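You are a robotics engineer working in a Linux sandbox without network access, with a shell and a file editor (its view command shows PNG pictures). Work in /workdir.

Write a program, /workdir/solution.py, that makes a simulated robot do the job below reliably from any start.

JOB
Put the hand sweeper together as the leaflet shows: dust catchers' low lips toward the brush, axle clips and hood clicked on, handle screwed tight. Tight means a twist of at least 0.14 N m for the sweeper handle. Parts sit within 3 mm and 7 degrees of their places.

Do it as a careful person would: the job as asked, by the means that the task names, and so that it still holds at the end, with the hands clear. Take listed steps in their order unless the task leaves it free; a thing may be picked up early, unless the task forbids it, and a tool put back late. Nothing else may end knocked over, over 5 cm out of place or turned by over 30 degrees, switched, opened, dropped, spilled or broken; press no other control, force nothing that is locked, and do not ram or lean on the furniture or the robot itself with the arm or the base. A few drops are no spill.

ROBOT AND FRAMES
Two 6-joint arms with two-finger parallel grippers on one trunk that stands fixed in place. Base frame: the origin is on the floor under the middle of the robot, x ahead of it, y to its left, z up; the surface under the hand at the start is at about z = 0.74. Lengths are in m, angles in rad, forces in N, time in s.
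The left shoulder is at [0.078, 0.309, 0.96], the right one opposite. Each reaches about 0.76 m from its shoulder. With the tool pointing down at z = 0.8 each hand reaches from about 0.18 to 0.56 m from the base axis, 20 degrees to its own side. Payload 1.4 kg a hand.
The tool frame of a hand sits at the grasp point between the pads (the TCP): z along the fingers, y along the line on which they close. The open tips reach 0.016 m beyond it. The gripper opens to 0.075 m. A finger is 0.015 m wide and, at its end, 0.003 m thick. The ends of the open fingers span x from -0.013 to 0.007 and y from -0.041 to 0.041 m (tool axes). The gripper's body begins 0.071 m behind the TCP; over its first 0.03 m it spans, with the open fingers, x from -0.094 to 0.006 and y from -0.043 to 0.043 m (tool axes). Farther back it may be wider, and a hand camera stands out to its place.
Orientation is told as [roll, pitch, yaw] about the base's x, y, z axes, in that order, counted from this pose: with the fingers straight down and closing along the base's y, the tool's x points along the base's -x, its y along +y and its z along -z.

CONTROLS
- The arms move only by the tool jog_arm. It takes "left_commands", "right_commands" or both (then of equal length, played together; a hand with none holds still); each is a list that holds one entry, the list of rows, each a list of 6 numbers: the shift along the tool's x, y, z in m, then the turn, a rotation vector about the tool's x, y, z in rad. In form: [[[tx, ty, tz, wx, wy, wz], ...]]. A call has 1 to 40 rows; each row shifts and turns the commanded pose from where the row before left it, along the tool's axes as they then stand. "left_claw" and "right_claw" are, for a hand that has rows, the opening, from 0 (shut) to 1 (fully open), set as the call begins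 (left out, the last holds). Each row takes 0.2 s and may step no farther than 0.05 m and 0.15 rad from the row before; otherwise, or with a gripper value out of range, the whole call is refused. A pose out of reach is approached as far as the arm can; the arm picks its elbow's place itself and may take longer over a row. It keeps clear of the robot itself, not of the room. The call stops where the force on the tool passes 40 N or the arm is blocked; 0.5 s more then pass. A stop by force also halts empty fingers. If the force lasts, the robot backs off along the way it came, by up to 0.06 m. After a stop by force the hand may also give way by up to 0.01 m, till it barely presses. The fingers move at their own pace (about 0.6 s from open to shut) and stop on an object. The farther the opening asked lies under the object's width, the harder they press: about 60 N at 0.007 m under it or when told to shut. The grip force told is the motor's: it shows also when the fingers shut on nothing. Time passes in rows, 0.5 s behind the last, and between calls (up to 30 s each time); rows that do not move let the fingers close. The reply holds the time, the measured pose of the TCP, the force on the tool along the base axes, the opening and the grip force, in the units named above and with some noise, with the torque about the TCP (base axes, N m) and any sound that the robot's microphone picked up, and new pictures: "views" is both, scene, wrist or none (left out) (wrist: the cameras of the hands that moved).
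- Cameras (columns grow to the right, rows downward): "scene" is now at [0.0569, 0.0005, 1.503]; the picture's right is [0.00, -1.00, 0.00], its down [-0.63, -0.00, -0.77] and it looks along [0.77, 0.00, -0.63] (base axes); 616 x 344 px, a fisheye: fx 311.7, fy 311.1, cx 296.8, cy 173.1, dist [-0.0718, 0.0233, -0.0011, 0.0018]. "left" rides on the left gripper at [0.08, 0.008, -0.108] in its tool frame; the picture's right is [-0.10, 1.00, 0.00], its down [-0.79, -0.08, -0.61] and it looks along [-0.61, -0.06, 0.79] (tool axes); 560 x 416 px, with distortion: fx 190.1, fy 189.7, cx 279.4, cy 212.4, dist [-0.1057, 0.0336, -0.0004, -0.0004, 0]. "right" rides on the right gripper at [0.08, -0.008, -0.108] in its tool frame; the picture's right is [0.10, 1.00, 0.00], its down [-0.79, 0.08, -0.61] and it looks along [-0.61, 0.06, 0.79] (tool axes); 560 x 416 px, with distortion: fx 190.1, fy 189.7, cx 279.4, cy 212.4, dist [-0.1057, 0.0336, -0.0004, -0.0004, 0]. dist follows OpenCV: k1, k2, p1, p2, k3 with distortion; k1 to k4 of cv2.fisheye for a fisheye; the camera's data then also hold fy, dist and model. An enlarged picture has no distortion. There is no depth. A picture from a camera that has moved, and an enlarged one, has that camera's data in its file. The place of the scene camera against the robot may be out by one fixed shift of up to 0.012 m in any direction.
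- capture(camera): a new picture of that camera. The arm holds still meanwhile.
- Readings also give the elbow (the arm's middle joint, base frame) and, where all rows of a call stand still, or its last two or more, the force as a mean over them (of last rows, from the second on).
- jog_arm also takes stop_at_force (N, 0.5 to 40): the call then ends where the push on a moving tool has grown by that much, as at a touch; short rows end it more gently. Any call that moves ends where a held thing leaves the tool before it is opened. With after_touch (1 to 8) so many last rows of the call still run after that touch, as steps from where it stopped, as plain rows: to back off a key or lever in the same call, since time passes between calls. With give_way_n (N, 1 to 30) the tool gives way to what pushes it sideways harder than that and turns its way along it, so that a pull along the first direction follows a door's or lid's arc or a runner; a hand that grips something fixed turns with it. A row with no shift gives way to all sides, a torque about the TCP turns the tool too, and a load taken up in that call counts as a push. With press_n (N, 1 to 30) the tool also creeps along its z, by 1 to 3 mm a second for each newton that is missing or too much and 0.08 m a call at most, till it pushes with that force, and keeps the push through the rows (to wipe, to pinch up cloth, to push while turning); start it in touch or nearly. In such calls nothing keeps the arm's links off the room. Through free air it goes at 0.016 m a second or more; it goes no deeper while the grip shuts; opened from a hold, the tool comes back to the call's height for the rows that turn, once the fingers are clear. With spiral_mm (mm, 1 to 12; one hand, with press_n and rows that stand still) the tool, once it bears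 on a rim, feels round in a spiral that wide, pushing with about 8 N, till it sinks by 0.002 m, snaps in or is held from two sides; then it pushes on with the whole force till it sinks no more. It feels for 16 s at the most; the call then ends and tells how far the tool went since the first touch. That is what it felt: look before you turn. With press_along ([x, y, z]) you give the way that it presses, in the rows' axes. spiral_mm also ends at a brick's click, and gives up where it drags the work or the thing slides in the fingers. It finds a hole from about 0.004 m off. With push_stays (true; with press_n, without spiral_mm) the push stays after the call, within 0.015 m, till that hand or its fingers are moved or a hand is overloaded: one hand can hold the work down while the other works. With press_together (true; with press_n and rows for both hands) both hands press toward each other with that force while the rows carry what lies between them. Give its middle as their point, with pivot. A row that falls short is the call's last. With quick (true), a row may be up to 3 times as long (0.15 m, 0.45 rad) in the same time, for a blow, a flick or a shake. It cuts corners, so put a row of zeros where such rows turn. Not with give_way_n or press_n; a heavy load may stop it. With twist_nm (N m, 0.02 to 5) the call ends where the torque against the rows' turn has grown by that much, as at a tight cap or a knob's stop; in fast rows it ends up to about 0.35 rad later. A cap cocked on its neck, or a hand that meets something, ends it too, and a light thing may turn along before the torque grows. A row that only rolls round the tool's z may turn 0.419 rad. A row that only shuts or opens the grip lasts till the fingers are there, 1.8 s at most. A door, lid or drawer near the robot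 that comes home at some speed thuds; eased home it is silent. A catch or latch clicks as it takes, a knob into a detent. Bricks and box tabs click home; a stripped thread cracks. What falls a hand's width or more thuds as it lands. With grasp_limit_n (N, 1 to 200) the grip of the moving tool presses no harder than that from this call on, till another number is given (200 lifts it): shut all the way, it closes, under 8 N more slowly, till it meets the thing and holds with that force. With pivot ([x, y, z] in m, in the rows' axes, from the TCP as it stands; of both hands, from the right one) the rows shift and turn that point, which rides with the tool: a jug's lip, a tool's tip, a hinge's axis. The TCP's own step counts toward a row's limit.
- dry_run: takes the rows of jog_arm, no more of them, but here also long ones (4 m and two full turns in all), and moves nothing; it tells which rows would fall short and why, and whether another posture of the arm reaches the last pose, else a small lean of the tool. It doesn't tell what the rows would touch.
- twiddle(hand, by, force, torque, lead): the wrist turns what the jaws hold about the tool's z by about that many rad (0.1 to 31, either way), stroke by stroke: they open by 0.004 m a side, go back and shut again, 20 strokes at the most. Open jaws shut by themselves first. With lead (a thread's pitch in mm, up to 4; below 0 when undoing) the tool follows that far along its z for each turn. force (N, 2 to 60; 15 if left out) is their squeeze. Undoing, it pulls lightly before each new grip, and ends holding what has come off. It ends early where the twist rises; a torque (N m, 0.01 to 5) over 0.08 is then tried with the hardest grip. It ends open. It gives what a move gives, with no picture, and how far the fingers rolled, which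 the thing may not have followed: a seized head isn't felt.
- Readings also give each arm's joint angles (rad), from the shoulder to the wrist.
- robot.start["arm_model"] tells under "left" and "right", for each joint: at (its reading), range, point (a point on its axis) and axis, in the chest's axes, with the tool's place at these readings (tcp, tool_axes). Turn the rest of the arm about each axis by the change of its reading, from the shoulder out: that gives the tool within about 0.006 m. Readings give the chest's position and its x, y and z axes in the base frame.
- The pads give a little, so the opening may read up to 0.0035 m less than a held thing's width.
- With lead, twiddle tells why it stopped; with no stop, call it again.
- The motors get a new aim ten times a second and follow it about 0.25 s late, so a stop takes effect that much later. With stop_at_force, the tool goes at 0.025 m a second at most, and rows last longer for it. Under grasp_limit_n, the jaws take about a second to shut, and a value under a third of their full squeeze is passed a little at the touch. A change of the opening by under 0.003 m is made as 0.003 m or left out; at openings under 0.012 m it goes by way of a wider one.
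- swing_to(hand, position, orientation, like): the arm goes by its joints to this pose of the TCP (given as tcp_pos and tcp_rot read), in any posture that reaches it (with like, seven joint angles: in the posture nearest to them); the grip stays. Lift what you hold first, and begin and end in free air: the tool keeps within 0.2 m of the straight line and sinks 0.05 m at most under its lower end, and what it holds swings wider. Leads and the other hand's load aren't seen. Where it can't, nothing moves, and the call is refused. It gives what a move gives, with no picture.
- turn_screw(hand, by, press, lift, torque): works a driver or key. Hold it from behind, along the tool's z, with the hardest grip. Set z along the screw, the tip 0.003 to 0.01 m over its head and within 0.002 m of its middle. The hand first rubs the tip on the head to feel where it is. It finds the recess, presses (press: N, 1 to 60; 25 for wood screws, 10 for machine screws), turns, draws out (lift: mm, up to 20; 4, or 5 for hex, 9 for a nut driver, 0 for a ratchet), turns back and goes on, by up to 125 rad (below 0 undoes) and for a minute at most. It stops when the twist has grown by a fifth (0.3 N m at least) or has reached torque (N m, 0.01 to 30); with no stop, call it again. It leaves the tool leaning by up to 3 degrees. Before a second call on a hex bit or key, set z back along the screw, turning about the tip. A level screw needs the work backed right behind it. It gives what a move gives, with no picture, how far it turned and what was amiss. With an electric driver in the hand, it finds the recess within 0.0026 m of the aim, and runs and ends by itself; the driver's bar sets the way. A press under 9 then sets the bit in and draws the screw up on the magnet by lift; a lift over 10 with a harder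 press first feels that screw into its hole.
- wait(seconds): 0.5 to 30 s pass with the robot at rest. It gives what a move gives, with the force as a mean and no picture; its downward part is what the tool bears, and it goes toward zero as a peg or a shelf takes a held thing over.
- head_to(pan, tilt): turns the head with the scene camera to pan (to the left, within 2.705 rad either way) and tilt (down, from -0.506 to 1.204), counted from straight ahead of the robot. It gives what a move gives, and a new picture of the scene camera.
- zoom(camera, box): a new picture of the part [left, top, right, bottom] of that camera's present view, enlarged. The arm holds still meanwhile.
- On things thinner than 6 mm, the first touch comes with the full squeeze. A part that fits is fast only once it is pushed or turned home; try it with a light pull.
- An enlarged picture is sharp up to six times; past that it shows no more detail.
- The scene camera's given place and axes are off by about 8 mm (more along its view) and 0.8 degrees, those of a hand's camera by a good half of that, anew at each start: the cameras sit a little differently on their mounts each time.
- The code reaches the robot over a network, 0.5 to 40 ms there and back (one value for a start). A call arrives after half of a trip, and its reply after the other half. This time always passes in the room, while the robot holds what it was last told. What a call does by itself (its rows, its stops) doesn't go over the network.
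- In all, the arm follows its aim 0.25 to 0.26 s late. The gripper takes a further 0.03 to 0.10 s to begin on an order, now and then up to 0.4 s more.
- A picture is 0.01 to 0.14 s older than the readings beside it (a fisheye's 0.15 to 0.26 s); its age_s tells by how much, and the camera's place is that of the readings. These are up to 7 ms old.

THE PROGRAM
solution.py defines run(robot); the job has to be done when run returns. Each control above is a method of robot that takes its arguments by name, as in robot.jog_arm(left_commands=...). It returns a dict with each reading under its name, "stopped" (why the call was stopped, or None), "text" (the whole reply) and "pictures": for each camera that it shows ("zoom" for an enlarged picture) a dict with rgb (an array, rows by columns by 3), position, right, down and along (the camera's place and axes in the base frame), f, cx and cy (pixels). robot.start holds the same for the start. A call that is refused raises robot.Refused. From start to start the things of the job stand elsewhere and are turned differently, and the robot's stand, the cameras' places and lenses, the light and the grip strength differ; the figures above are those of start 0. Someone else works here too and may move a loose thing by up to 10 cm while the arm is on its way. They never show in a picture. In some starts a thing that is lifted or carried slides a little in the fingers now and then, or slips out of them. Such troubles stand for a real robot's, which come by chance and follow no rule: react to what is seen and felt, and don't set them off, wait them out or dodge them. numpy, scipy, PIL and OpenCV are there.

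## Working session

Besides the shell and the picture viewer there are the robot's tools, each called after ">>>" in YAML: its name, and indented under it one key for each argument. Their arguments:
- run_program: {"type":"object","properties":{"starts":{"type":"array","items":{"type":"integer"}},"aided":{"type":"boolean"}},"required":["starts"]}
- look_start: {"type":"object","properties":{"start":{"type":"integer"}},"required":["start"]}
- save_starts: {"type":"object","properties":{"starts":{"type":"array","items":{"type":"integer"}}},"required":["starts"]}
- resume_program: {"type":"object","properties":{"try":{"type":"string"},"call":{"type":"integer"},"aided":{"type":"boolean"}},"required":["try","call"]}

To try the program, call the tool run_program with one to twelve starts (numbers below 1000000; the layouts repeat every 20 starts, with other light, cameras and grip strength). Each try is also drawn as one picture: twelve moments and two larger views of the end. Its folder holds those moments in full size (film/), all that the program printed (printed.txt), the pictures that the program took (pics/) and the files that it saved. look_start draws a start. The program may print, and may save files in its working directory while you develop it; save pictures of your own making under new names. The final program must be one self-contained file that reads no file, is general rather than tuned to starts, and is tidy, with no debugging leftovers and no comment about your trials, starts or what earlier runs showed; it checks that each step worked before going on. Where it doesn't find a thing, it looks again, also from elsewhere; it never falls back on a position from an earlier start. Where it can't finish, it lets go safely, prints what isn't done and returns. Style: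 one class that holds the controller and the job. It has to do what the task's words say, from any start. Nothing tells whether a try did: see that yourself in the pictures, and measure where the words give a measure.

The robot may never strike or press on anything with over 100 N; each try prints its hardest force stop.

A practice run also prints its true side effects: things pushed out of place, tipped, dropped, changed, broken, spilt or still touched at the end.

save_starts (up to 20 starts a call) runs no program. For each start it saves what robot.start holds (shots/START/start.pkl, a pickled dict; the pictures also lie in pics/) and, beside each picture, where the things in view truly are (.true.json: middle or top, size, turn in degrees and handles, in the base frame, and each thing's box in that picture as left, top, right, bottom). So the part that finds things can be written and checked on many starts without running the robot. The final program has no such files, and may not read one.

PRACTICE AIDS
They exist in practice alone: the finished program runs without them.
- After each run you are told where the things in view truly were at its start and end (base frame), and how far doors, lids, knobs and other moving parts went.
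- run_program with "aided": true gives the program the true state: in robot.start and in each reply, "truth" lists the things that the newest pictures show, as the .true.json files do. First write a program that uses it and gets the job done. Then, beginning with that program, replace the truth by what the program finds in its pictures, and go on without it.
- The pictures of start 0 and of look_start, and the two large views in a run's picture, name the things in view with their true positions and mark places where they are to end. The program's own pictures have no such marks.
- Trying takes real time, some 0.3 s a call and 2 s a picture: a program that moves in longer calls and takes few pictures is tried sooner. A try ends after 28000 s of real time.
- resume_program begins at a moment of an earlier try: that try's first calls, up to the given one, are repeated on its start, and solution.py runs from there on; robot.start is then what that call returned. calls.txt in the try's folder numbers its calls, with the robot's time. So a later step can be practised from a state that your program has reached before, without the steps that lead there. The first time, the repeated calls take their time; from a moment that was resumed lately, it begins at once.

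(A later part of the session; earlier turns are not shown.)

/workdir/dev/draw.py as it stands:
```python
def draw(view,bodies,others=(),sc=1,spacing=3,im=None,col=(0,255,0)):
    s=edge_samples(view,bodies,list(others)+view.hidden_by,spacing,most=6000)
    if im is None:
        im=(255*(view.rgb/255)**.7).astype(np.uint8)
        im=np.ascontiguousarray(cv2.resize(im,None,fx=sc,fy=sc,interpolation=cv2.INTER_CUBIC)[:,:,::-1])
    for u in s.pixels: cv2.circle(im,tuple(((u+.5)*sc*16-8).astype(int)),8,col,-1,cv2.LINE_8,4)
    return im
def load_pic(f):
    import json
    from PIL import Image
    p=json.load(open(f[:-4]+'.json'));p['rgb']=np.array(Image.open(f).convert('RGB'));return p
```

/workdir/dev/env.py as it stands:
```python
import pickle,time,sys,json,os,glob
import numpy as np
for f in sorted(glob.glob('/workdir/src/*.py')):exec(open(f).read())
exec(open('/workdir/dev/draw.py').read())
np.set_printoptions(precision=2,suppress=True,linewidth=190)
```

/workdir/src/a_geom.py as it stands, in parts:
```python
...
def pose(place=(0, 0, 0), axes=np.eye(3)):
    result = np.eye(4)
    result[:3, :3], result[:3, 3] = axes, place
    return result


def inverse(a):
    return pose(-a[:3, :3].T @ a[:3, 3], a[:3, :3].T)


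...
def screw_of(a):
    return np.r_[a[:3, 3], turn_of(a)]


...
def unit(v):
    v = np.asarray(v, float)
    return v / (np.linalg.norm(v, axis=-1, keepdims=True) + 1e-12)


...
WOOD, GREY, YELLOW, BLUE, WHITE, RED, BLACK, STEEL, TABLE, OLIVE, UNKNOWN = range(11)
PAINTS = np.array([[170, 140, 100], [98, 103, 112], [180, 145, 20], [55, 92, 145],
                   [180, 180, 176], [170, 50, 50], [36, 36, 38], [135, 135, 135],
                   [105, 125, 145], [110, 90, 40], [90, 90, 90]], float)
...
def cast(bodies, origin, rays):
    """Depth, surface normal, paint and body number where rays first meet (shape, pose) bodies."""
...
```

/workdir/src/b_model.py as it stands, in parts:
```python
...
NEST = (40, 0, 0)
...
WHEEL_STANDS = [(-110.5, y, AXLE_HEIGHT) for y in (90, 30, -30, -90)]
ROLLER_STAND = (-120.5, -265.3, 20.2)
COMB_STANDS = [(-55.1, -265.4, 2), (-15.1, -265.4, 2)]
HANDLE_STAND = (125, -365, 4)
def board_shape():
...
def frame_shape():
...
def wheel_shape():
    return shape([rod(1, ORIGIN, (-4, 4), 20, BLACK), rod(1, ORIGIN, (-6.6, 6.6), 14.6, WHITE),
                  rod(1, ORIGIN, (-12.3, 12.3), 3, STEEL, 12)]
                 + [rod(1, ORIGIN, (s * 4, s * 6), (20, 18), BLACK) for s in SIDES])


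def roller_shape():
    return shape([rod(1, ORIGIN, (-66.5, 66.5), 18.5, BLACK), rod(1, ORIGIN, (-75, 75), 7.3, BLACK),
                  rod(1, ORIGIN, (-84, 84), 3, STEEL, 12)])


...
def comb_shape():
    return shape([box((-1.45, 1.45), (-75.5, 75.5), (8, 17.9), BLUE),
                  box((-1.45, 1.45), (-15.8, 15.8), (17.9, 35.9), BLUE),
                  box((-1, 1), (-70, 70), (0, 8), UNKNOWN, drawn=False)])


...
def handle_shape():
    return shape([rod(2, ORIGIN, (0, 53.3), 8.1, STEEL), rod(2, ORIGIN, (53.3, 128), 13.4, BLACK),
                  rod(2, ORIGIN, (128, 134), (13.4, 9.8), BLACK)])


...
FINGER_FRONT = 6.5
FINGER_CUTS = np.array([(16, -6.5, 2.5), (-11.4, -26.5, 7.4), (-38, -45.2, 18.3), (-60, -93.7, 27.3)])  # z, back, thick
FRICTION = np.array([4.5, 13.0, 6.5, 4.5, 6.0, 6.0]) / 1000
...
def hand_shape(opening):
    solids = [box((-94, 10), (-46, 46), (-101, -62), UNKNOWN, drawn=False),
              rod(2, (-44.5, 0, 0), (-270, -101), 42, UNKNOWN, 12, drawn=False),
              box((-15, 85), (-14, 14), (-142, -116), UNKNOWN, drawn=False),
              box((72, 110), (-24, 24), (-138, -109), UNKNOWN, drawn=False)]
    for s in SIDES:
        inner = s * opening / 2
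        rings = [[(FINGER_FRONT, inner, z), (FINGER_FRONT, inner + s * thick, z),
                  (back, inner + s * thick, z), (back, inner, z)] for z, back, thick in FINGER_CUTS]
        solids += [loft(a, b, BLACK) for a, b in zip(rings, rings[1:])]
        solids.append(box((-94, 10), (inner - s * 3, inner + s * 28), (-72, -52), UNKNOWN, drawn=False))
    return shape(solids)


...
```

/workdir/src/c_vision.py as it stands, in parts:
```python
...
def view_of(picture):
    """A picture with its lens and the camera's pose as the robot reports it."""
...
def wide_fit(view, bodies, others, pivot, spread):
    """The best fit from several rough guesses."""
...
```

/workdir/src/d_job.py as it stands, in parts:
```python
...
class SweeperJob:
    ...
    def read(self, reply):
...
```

View /tmp/m.png

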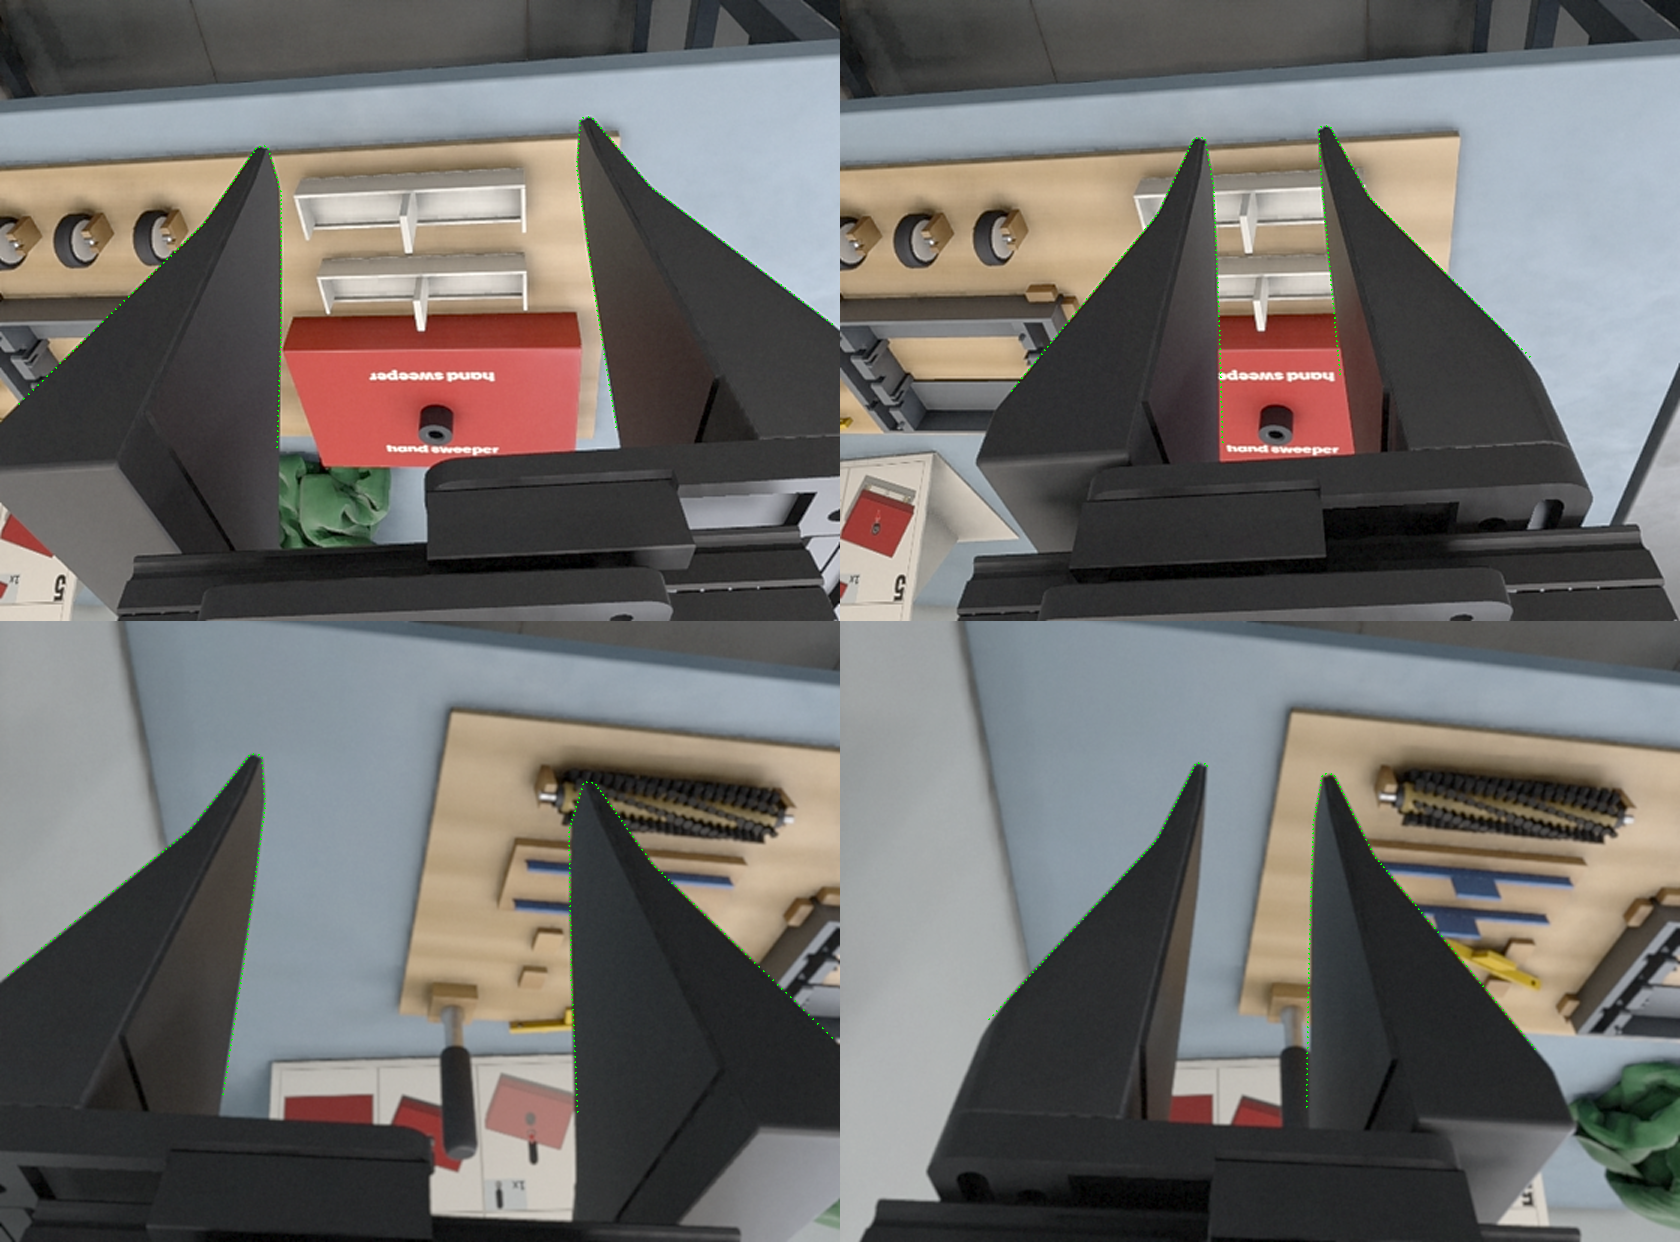

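```bash
cd /workdir; python - <<'E'
s=open('src/b_model.py').read()
s=s.replace("np.array([(16, -6.5, 2.5), (-11.4, -26.5, 7.4), (-38, -45.2, 18.3), (-60, -93.7, 27.3)])  # z, back, thick","np.array([(16, -6.8, 2.45), (-11.5, -26.5, 7.35), (-38, -43, 18.4), (-60, -93, 27.4)])  # z, back, thick")
s=s.replace("inner = s * opening / 2\n","inner = s * (opening / 2 + 0.23)\n")
open('src/b_model.py','w').write(s)
E
cat > /tmp/t5.py <<'E'
exec(open('/workdir/dev/env.py').read())
B=[(board_shape(),pose()),(frame_shape(),pose(NEST))]+[(wheel_shape(),pose(p)) for p in WHEEL_STANDS]+[(roller_shape(),pose(ROLLER_STAND))]+[(comb_shape(),pose(p)) for p in COMB_STANDS]+[(handle_shape(),pose(HANDLE_STAND))]
out={}
for s in(2,3,8,12,15,16,17,18):
    L=pickle.load(open(f'runs/008_start{s}/x1.pkl','rb'))
    v=view_of(L[0][1]);board=pose((470,120,749));v.pose=inverse(board)@v.told;t=time.time()
    r=wide_fit(v,B,[],pose(),[45,45,5,.7,.7,3]);board=board@r.motion
    print(s,screw_of(board),round(r.share,2),r.count,round(time.time()-t,1),end=' ');out[s]=[]
    for l in L[1:3]:
        v=view_of(l[1]);v.pose=inverse(board)@v.told
        r=wide_fit(v,B,[],pose(),[5,5,8,.7,.7,.7]);v.pose=inverse(r.motion)@v.pose;print(screw_of(r.motion),round(r.share,2),end=' ');out[s].append(v)
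    print()
pickle.dump(out,open('dev/tiles.pkl','wb'))
# colours
for s,vs in out.items():
    v=vs[1];g=np.stack(np.meshgrid(np.arange(0,616,3),np.arange(0,616,3)),-1).reshape(-1,2)
    for v in vs:
        rays=unit(np.c_[(g-v.centre)/v.focal,np.ones(len(g))])@v.pose[:3,:3].T
        d,n,p,o=cast(B,v.pose[:3,3],rays);c=v.rgb[g[:,1],g[:,0]];w=np.median(c[(p==WOOD)&(n[:,2]>.9)],0);c=c*PAINTS[WOOD]/w
        P=v.pose[:3,3]+rays*d[:,None];
        ins=(np.abs(P[:,0])<170)&(np.abs(P[:,1])<420)
        if v is vs[0]:
            m=ins&(c[:,2]>.8*c[:,0])&(c[:,2]<1.15*c[:,0])&(c[:,0]>95)&(p==WOOD)&(P[:,0]<-10)&(P[:,1]>180);red=ins&(c[:,1]<.68*c[:,0])&(c[:,0]>60)
            print(s,'wood',w,'white',np.percentile(c[m],[20,50,80],axis=0).ravel().astype(int),'red',np.percentile(c[red],[10,50,90],axis=0).ravel().astype(int),'table',np.median(c[(p==TABLE)&(P[:,0]>-200)&(P[:,0]<200)&(P[:,1]<480)],0).astype(int),end=' ')
        else:
            m=ins&(c[:,2]<.35*c[:,0])&(c[:,0]>70)&(p==WOOD);print('yel',np.percentile(c[m],[20,80],axis=0).ravel().astype(int),*[np.median(c[p==k],0).astype(int) for k in(BLUE,BLACK,GREY)])
E
python /tmp/t5.py
```

```text
2 [522.38 167.49 760.13   0.04  -0.42  -0.55] 0.87 556 0.5 [-2.02 -1.59  0.97  0.15  0.07  0.15] 0.89 [-1.96 -1.51  1.07  0.15  0.04  0.12] 0.92 
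3 [428.73 142.92 740.08   0.16   0.13   0.27] 0.86 587 0.4 [ 0.16 -1.3  -2.29 -0.25  0.19 -0.12] 0.88 [ 0.55 -1.79 -2.02 -0.2   0.17 -0.18] 0.92 
8 [465.23 151.62 746.61   0.42   0.23  -0.27] 0.84 564 0.6 [-1.08 -1.63 -0.98 -0.06  0.24 -0.05] 0.85 [-1.07 -1.81 -0.77 -0.05  0.24 -0.08] 0.93 
12 [404.92 152.86 772.62   0.06  -0.82  -0.27] 0.85 598 0.3 [-2.92 -2.27  3.65  0.3   0.5   0.18] 0.89 [-2.95 -2.52  3.75  0.39  0.5   0.15] 0.93 
15 [413.2   98.07 749.4    0.11  -0.26   0.25] 0.84 588 0.4 [ 0.5  -1.83 -0.99 -0.08  0.18 -0.11] 0.8 [ 0.52 -2.   -0.4  -0.08  0.18 -0.16] 0.89 
16 [476.06 105.27 748.72   0.52  -0.8   -0.27] 0.87 600 0.4 [-0.48 -1.64 -1.19  0.08 -0.16  0.09] 0.91 [-0.94 -1.73 -1.09  0.18 -0.16  0.11] 0.92 
17 [425.4  137.55 759.08  -0.09  -0.3   -0.04] 0.86 589 0.4 [-1.87 -1.65  0.4  -0.11  0.31 -0.01] 0.84 [-2.25 -2.2  -0.03 -0.09  0.34 -0.07] 0.93 
18 [529.99 158.17 746.5   -0.06  -0.04   0.67] 0.87 550 0.5 [-0.78 -1.96 -1.42 -0.13  0.05 -0.12] 0.84 [-0.94 -2.31 -1.49 -0.11  0.04 -0.17] 0.91 
2 wood [133. 102.  87.] white [130 135 105 175 186 150 198 211 171] red [ 92  27  13 194 112 100 203 131 118] table [136 160 147] yel [ 84  57  12 203 158  43] [29 38 57] [28 24 19] [87 88 87]
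3 wood [137.  98.  82.] white [122 132 106 162 175 143 188 205 169] red [ 94  32  17 187  98  85 199 122 107] table [132 161 151] yel [ 79  52  10 210 164  53] [35 41 60] [29 25 21] [94 96 94]
8 wood [161. 126. 105.] white [145 145 118 178 180 147 198 201 166] red [ 82  24  11 195 118 105 206 136 122] table [135 151 139] yel [ 82  56   9 212 167  44] [32 38 58] [30 24 20] [92 92 93]
12 wood [148. 116.  97.] white [127 130 105 170 175 146 198 203 170] red [ 94  31  15 196 113 105 209 135 125] table [132 150 142] yel [ 88  61  14 187 149  40] [38 44 66] [30 27 22] [97 97 98]
15 wood [155. 126. 109.] white [125 131 108 161 168 142 185 193 162] red [ 93  36  21 186 104  88 209 135 113] table [138 152 142] yel [ 88  61  21 214 169  66] [40 48 66] [34 31 28] [94 94 93]
16 wood [167. 139. 116.] white [158 154 130 185 181 154 201 197 168] red [ 84  19   9 200 125 116 210 141 131] table [134 147 139] yel [ 89  63  19 206 162  47] [35 41 60] [30 28 23] [88 89 90]
17 wood [161. 121.  98.] white [127 130 107 167 173 145 185 194 164] red [ 92  32  17 187 106  95 202 130 118] table [131 149 141] yel [ 85  57  12 201 157  43] [39 45 65] [32 28 24] [94 94 95]
18 wood [162. 121.  99.] white [122 127 101 165 174 144 190 200 166] red [ 95  28  15 187 105  96 199 130 122] table [133 155 144] yel [ 83  57   9 180 141  35] [33 41 59] [32 27 22] [87 86 87]
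```

```bash
cd /workdir; ls -la . src dev; wc -l src/*.py dev/*.py; cat src/a_geom.py
```

```text
.:
total 68
drwxr-xr-x  8 agent agent  4096 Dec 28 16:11 .
drwxr-xr-x 22 root  root   4096 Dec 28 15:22 ..
drwxr-xr-x  2 agent agent  4096 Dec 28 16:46 dev
drwxr-xr-x  4 agent agent  4096 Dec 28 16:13 pics
drwxr-xr-x 16 agent agent  4096 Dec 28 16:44 runs
drwxr-xr-x 22 agent agent  4096 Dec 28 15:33 shots
-rw-r--r--  1 agent agent 35062 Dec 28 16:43 solution.py
drwxr-xr-x  2 agent agent  4096 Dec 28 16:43 src
drwxr-xr-x  3 agent agent  4096 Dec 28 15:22 start0

dev:
total 613704
drwxr-xr-x 2 agent agent      4096 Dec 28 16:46 .
drwxr-xr-x 8 agent agent      4096 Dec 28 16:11 ..
-rw-r--r-- 1 agent agent       370 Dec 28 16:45 H.json
-rw-r--r-- 1 agent agent      3137 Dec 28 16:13 P.json
-rw-r--r-- 1 agent agent      3129 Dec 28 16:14 P2.json
-rw-r--r-- 1 agent agent      2927 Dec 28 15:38 base.py
-rw-r--r-- 1 agent agent      2967 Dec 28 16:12 bundle.py
-rw-r--r-- 1 agent agent      1404 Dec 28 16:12 cams.py
-rw-r--r-- 1 agent agent      2643 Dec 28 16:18 ctl.py
-rw-r--r-- 1 agent agent       589 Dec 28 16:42 draw.py
-rw-r--r-- 1 agent agent      1010 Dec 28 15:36 e1.py
-rw-r--r-- 1 agent agent      2519 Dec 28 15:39 e2.py
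-rw-r--r-- 1 agent agent      1838 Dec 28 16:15 e3.py
-rw-r--r-- 1 agent agent      1385 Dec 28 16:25 e4.py
-rw-r--r-- 1 agent agent       227 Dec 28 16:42 env.py
-rw-r--r-- 1 agent agent      3695 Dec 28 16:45 hbundle.py
-rw-r--r-- 1 agent agent       415 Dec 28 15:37 mont.py
-rw-r--r-- 1 agent agent      5527 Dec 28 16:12 pmodel.py
-rw-r--r-- 1 agent agent       851 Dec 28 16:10 rect.py
-rw-r--r-- 1 agent agent  72864477 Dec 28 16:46 tiles.pkl
-rw-r--r-- 1 agent agent 185150524 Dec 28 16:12 views.pkl
-rw-r--r-- 1 agent agent 185157109 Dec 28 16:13 views2.pkl
-rw-r--r-- 1 agent agent 185157109 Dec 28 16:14 views3.pkl
-rw-r--r-- 1 agent agent       728 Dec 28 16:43 x1.py

src:
total 48
drwxr-xr-x 2 agent agent  4096 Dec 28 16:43 .
drwxr-xr-x 8 agent agent  4096 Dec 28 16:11 ..
-rw-r--r-- 1 agent agent  6531 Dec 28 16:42 a_geom.py
-rw-r--r-- 1 agent agent  9049 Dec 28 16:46 b_model.py
-rw-r--r-- 1 agent agent 11084 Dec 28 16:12 c_vision.py
-rw-r--r-- 1 agent agent  7677 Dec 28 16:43 d_job.py
  163 src/a_geom.py
  182 src/b_model.py
  200 src/c_vision.py
  153 src/d_job.py
   61 dev/base.py
   48 dev/bundle.py
   29 dev/cams.py
   48 dev/ctl.py
   11 dev/draw.py
   25 dev/e1.py
   36 dev/e2.py
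   35 dev/e3.py
   22 dev/e4.py
    5 dev/env.py
   60 dev/hbundle.py
    8 dev/mont.py
   69 dev/pmodel.py
   14 dev/rect.py
   13 dev/x1.py
 1182 total
import functools
import math
from types import SimpleNamespace

import cv2
import numpy as np
from scipy.spatial.transform import Rotation

X, Y, Z = np.eye(3)


# ---------------------------------------------------------------- rigid motions

def turn(vector):
    """Rotation matrix of a rotation vector given in degrees."""
    return Rotation.from_rotvec(np.array(vector, float), degrees=True).as_matrix()


def turn_of(matrix):
    """Rotation vector, in degrees, of a rotation matrix or a pose."""
    return Rotation.from_matrix(matrix[:3, :3]).as_rotvec(degrees=True)


def pose(place=(0, 0, 0), axes=np.eye(3)):
    result = np.eye(4)
    result[:3, :3], result[:3, 3] = axes, place
    return result


def inverse(a):
    return pose(-a[:3, :3].T @ a[:3, 3], a[:3, :3].T)


def carry(a, points):
    return np.asarray(points, float) @ a[:3, :3].T + a[:3, 3]


def shifted(a, shift):
    return pose(a[:3, 3] + shift, a[:3, :3])


def turned(a, vector, about=None):
    """Pose a, turned by a rotation vector about a point (its own origin if none)."""
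    about = a[:3, 3] if about is None else np.asarray(about, float)
    return pose(about, turn(vector)) @ pose(-about) @ a


def screw(six):
    return pose(six[:3], turn(six[3:]))


def screw_of(a):
    return np.r_[a[:3, 3], turn_of(a)]


def gap(a, b):
    """Shift and turn, along the common axes, that take pose a to pose b."""
    return np.r_[b[:3, 3] - a[:3, 3], turn_of(b[:3, :3] @ a[:3, :3].T)]


def unit(v):
    v = np.asarray(v, float)
    return v / (np.linalg.norm(v, axis=-1, keepdims=True) + 1e-12)


def norm(v):
    return float(np.linalg.norm(v))


# ---------------------------------------------------------------- shapes

WOOD, GREY, YELLOW, BLUE, WHITE, RED, BLACK, STEEL, TABLE, OLIVE, UNKNOWN = range(11)
PAINTS = np.array([[170, 140, 100], [98, 103, 112], [180, 145, 20], [55, 92, 145],
                   [180, 180, 176], [170, 50, 50], [36, 36, 38], [135, 135, 135],
                   [105, 125, 145], [110, 90, 40], [90, 90, 90]], float)


def loft(lower, upper, paint, round_=False, drawn=True):
    """A convex solid between two rings of points. Only drawn solids give edges to fit."""
    lower, upper = np.array(lower, float), np.array(upper, float)
    count = len(lower)
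    corners = np.r_[lower, upper]
    low2, up2 = np.roll(lower, -1, 0), np.roll(upper, -1, 0)
    normals = unit(np.r_[np.cross(up2 - lower, upper - low2),
                         [np.cross(lower, low2).sum(0), np.cross(upper, up2).sum(0)]])
    anchors = np.r_[(lower + low2 + upper + up2) / 4, [lower.mean(0), upper.mean(0)]]
    normals *= np.sign(((anchors - corners.mean(0)) * normals).sum(1))[:, None]
    sides = normals[:count]
    caps = [np.tile(normals[count + i], (count, 1)) for i in (0, 1)]
    edges = np.concatenate([np.stack([lower, low2, sides, caps[0]], 1),
                            np.stack([upper, up2, sides, caps[1]], 1),
                            np.stack([lower, upper, sides, np.roll(sides, 1, 0)], 1)])
    smooth = np.r_[np.zeros(2 * count, bool), np.full(count, round_)]
    keep = slice(None) if drawn else slice(0)
    return SimpleNamespace(planes=np.c_[normals, (normals * anchors).sum(1)], corners=corners,
                           edges=edges[keep], smooth=smooth[keep], paint=paint)


def box(xs, ys, zs, paint, drawn=True):
    ring = [(xs[0], ys[0]), (xs[1], ys[0]), (xs[1], ys[1]), (xs[0], ys[1])]
    return loft(*[[(x, y, z) for x, y in ring] for z in zs], paint, drawn=drawn)


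def prism(outline, ys, paint):
    """An outline of (x, z) points, drawn out along y."""
    return loft(*[[(x, y, z) for x, z in outline] for y in ys], paint)


def rod(axis, through, ends, radii, paint, sides=24, drawn=True):
    """A cylinder or cone along axis 0, 1 or 2."""
    angles = (np.arange(sides) + 0.5) * 2 * np.pi / sides
    rings = [np.roll(np.c_[np.full(sides, end), r * np.cos(angles), r * np.sin(angles)], axis, 1)
             + through for end, r in zip(ends, np.broadcast_to(radii, 2))]
    return loft(*rings, paint, round_=True, drawn=drawn)


def around(middle, half):
    return middle - half, middle + half


def shape(solids):
    """Solids packed into arrays for ray casting."""
    most = max(len(s.planes) for s in solids)
    return SimpleNamespace(
        planes=np.array([np.r_[s.planes, np.tile(s.planes[-1], (most - len(s.planes), 1))]
                         for s in solids], np.float32),
        low=np.array([s.corners.min(0) for s in solids], np.float32),
        high=np.array([s.corners.max(0) for s in solids], np.float32),
        corners=np.concatenate([s.corners for s in solids]),
        edges=np.concatenate([s.edges for s in solids]),
        smooth=np.concatenate([s.smooth for s in solids]),
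        paints=np.array([s.paint for s in solids]))


def cast(bodies, origin, rays):
    """Depth, surface normal, paint and body number where rays first meet (shape, pose) bodies."""
    depth, normal = np.full(len(rays), 1e5), np.tile(Z, (len(rays), 1))
    paint, owner = np.full(len(rays), UNKNOWN), np.full(len(rays), -1)
    for number, (form, place) in enumerate(bodies):
        start = carry(inverse(place), origin).astype(np.float32)
        ways = (rays @ place[:3, :3] + 1e-9).astype(np.float32)
        a, b = (form.low.min(0) - start) / ways, (form.high.max(0) - start) / ways
        near = np.flatnonzero(np.minimum(a, b).max(1).clip(0) <= np.maximum(a, b).min(1))
        enter, leave = np.float32(0), np.float32(1e5)
        for k in range(3):
            a = (form.low[:, k] - start[k]) / ways[near, k, None]
            b = (form.high[:, k] - start[k]) / ways[near, k, None]
            enter, leave = np.maximum(enter, np.minimum(a, b)), np.minimum(leave, np.maximum(a, b))
        ray, solid = np.nonzero(enter <= leave)
        ray = near[ray]
        slope = np.einsum('pkc,pc->pk', form.planes[solid, :, :3], ways[ray])
        reach = (form.planes[:, :, 3] - form.planes[:, :, :3] @ start)[solid] / (slope + 1e-12)
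        entries = np.where(slope < 0, reach, -1e9)
        face, first = entries.argmax(1), entries.max(1)
        hit = (first <= np.where(slope >= 0, reach, 1e9).min(1)) & (first > 0) & (first < depth[ray])
        order = np.flatnonzero(hit)
        order = order[np.argsort(-first[order])]
        ray, solid = ray[order], solid[order]
        depth[ray], paint[ray], owner[ray] = first[order], form.paints[solid], number
        normal[ray] = form.planes[solid, face[order], :3] @ place[:3, :3].T
    return depth, normal, paint, owner
```

```bash
cd /workdir; cat src/b_model.py
```

```text
def clearance(bodies, points, radii, far=12.0):
    """The least room between balls and (shape, pose) bodies, told up to far."""
    least = far
    for form, place in bodies:
        local, reach = carry(inverse(place), points), far + radii[:, None]
        near = np.flatnonzero(((local > form.low.min(0) - reach) & (local < form.high.max(0) + reach)).all(1))
        local = local[near]
        outside = np.maximum(form.low - local[:, None], local[:, None] - form.high).clip(0)
        apart = np.linalg.norm(outside, axis=2)
        point, solid = np.nonzero(apart < reach[near])
        if len(point):
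            planes = form.planes[solid]
            depth = (np.einsum('pkc,pc->pk', planes[:, :, :3], local[point]) - planes[:, :, 3]).max(1)
            room = np.where(depth > 0, np.maximum(depth, apart[point, solid]), depth)
            least = min(least, float((room - radii[near[point]]).min()))
    return least


# ---------------------------------------------------------------- the kit (mm)
# The board's axes are the working frame: x away from the robot, y to its left, z up from its top.

SIDES = (1, -1)
ORIGIN = (0, 0, 0)
TABLE_TOP = -9
NEST = (40, 0, 0)
AXLE_HEIGHT = 20.5
WHEEL_STANDS = [(-110.5, y, AXLE_HEIGHT) for y in (90, 30, -30, -90)]
ROLLER_STAND = (-120.5, -265.3, 20.2)
COMB_STANDS = [(-55.1, -265.4, 2), (-15.1, -265.4, 2)]
HANDLE_STAND = (125, -365, 4)


def board_shape():
    solids = [box((-160, 160), (-410, 410), (TABLE_TOP, 0), WOOD),
              box((-260, 420), (-600, 700), (-40, TABLE_TOP), TABLE, drawn=False),
              box((-68, -2.2), around(-265.4, 85.2), (0, 9.7), WOOD),
              box(around(HANDLE_STAND[0], 20.1), around(HANDLE_STAND[1], 20.1), (0, 15.7), WOOD)]
    cradles = [(stand, 7.5, 13.6) for stand in WHEEL_STANDS] + [(ROLLER_STAND, 76, 82.2)]
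    for s in SIDES:
        for t in SIDES:
            solids += [box((NEST[0] + t * 76.9, NEST[0] + t * 86.3), (s * 85.3, s * 106.7), (0, 9.7), WOOD),
                       box((NEST[0] + t * 51.4, NEST[0] + t * 72.8), (s * 110.7, s * 120.2), (0, 9.7), WOOD),
                       box(around(60 + t * 25, 11.7), (-245 + s * 45.4, -245 + s * 66), (0, 7.3), WOOD)]
        for (x, y, _), inner, outer in cradles:
            ys = (y + s * inner, y + s * outer)
            solids.append(box(around(x, 9.7), ys, (0, 17.5), WOOD))
            solids += [box((x + t * 4.5, x + t * 9.7), ys, (17.5, 22.6), WOOD) for t in SIDES]
    return shape(solids)


def frame_shape():
    solids = []
    for s in SIDES:
        solids += [box((s * 72.1, s * 76), (-110, 110), (0, 28), GREY),
                   box((s * 30, s * 72.1), (-76, 76), (0, 4), GREY),
                   box((-72.1, 72.1), (s * 107, s * 110), (0, 28), GREY)]
        for ys, notches in (((s * 76, s * 86.1), (-36, 0, 36)), ((s * 102, s * 107), (-36, 36))):
            solids.append(box((-72.1, 72.1), ys, (0, 17.7), GREY))
            starts = [(-72.1, -72.1)] + [(x + 3.4, x + 5) for x in notches]
            ends = [(x - 3.4, x - 5) for x in notches] + [(72.1, 72.1)]
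            for (a, a_top), (b, b_top) in zip(starts, ends):
                solids.append(prism([(a, 17.7), (b, 17.7), (b, 26), (b_top, 28), (a_top, 28), (a, 26)], ys, GREY))
        for t in SIDES:
            peg, ys = (t * 58, s * 81, 0), (s * 71, s * 76)
            solids += [rod(2, peg, (28, 31.8), 2.4, GREY, 12), rod(2, peg, (31.8, 34.6), (2.4, 1.2), GREY, 12),
                       box(around(t * 25, 4.55), ys, (0, 16), GREY)]
            cheek = ((4.55, 16), (1.8, 16), (1.8, 26), (2.9, 28), (4.55, 28))
            solids += [prism([(t * 25 + u * x, z) for x, z in cheek], ys, GREY) for u in SIDES]
    return shape(solids)


def wheel_shape():
    return shape([rod(1, ORIGIN, (-4, 4), 20, BLACK), rod(1, ORIGIN, (-6.6, 6.6), 14.6, WHITE),
                  rod(1, ORIGIN, (-12.3, 12.3), 3, STEEL, 12)]
                 + [rod(1, ORIGIN, (s * 4, s * 6), (20, 18), BLACK) for s in SIDES])


def roller_shape():
    return shape([rod(1, ORIGIN, (-66.5, 66.5), 18.5, BLACK), rod(1, ORIGIN, (-75, 75), 7.3, BLACK),
                  rod(1, ORIGIN, (-84, 84), 3, STEEL, 12)])


def clip_shape():
    return shape([box((-68.1, 68.1), (-4.9, 4.9), (0, 5.8), YELLOW),
                  box((-15.8, 15.8), (-2.7, 2.7), (5.8, 24.6), YELLOW)]
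                 + [box(around(x, 2.3), (-4, 4), (-3, 0), YELLOW) for x in (-36, 0, 36)]
                 + [rod(2, (s * 58, 0, 0), (-0.02, 5.82), 2.8, BLACK, 12) for s in SIDES])


def comb_shape():
    return shape([box((-1.45, 1.45), (-75.5, 75.5), (8, 17.9), BLUE),
                  box((-1.45, 1.45), (-15.8, 15.8), (17.9, 35.9), BLUE),
                  box((-1, 1), (-70, 70), (0, 8), UNKNOWN, drawn=False)])


def catcher_shape():
    """Its low lip is at +x."""
    return shape([box((-20.35, 20.35), (-74.9, 74.9), (0, 2), WHITE),
                  box((-20.35, -18), (-74.9, 74.9), (2, 22), WHITE),
                  box((18, 20.35), (-74.9, 74.9), (2, 6.7), WHITE),
                  box((-17.4, 12), (-2.3, 2.3), (2, 45.9), WHITE)]
                 + [box((-18, 18), (s * 72.6, s * 74.9), (2, 22), WHITE) for s in SIDES])


def hood_shape():
    return shape([box((-79.35, 79.35), (-113.3, 113.3), (0, 36.6), RED), rod(2, ORIGIN, (36.6, 56.6), 14, BLACK)])


def handle_shape():
    return shape([rod(2, ORIGIN, (0, 53.3), 8.1, STEEL), rod(2, ORIGIN, (53.3, 128), 13.4, BLACK),
                  rod(2, ORIGIN, (128, 134), (13.4, 9.8), BLACK)])


# ---------------------------------------------------------------- hands and arms

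DOWN = np.diag([-1.0, 1.0, -1.0])
PAD = np.array([-2.0, 0.0, 10.0])
FINGER_FRONT = 6.5
FINGER_CUTS = np.array([(16, -6.8, 2.45), (-11.5, -26.5, 7.35), (-38, -43, 18.4), (-60, -93, 27.4)])  # z, back, thick
FRICTION = np.array([4.5, 13.0, 6.5, 4.5, 6.0, 6.0]) / 1000
JOINT_LOW = np.array([-2.5, -1.5, 0.2, -1.27, -1.5, -2.04])
JOINT_HIGH = np.array([2.5, 2.0, 2.75, 1.76, 1.5, 2.04])


@functools.lru_cache(maxsize=None)
def hand_shape(opening):
    solids = [box((-94, 10), (-46, 46), (-101, -62), UNKNOWN, drawn=False),
              rod(2, (-44.5, 0, 0), (-270, -101), 42, UNKNOWN, 12, drawn=False),
              box((-15, 85), (-14, 14), (-142, -116), UNKNOWN, drawn=False),
              box((72, 110), (-24, 24), (-138, -109), UNKNOWN, drawn=False)]
    for s in SIDES:
        inner = s * (opening / 2 + 0.23)
        rings = [[(FINGER_FRONT, inner, z), (FINGER_FRONT, inner + s * thick, z),
                  (back, inner + s * thick, z), (back, inner, z)] for z, back, thick in FINGER_CUTS]
        solids += [loft(a, b, BLACK) for a, b in zip(rings, rings[1:])]
        solids.append(box((-94, 10), (inner - s * 3, inner + s * 28), (-72, -52), UNKNOWN, drawn=False))
    return shape(solids)


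@functools.lru_cache(maxsize=None)
def hand_balls(opening):
    """Centres and radii of balls that cover the hand, in the tool's axes."""
    balls = [(88, 0, -118, 28)] + [(x, 0, -128, 11) for x in range(0, 80, 15)]
    balls += [(-44.5, 0, z, 44) for z in range(-125, -280, -30)]
    balls += [(x, y, z, 11) for x in np.linspace(-87, 0, 7) for y in np.linspace(-38, 38, 6) for z in (-72, -95)]
    for z in (16, 14, 11, 8, 4, 0, -5, -11, -18, -25, -32, -39, -46, -53, -60, -68):
        back, thick = (np.interp(-z, -FINGER_CUTS[:, 0], FINGER_CUTS[:, k]) for k in (1, 2))
        balls += [(x, s * (opening / 2 + out), z, max(-z - 5, 0) / 15) for s in SIDES for out in (0, thick)
                  for x in np.linspace(back, FINGER_FRONT, 4 + int(-back / 12))]
    balls = np.array(balls, float)
    return balls[:, :3], balls[:, 3]


def first_joint(side):
    return np.array([60.0, 300.0 if side == 'left' else -300.0, 960.0])


def joints_of(side, tool):
    """The six joint angles for a tool pose in the base frame, and how far the arm stretches for it."""
    x, y, z = tool[:3, :3].T
    wrist = tool[:3, 3] - 166.1 * z - 44.5 * x - first_joint(side)
    swing = math.atan2(wrist[1], wrist[0])
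    out = np.array([math.cos(swing), math.sin(swing), 0])
    pitch = math.atan2(z @ out, z[2]) % math.tau
    far, high = wrist @ out - 20 - 74 * math.sin(pitch), wrist[2] - 74 * math.cos(pitch)
    stretch = math.hypot(far, high)
    elbow = math.acos(max(-1, min(0.975, (stretch ** 2 - 264 ** 2 - 252.2 ** 2) / (2 * 264 * 252.2))))
    shoulder = math.atan2(far, high) - math.atan2(252.2 * math.sin(elbow), 264 + 252.2 * math.cos(elbow))
    hinge = Z * math.sin(pitch) - out * math.cos(pitch)
    aside = math.asin(max(-1, min(1, z[1] * out[0] - z[0] * out[1])))
    return np.array([swing, shoulder, elbow, pitch - shoulder - elbow, aside,
                     math.atan2(-y @ hinge, -x @ hinge)]), stretch


def tool_of(side, joints):
    a = np.degrees(joints)
    links = ((first_joint(side), Z), (20 * X, Y), (264 * Z, Y), (252.2 * Z, Y), (74 * Z, -X), (166.1 * Z, -Z))
    turns = turn([axis * angle for (_, axis), angle in zip(links, a)])
    tool = np.eye(4)
    for (offset, _), axes in zip(links, turns):
        tool = tool @ pose(offset, axes)
    return tool @ pose(44.5 * X)
```

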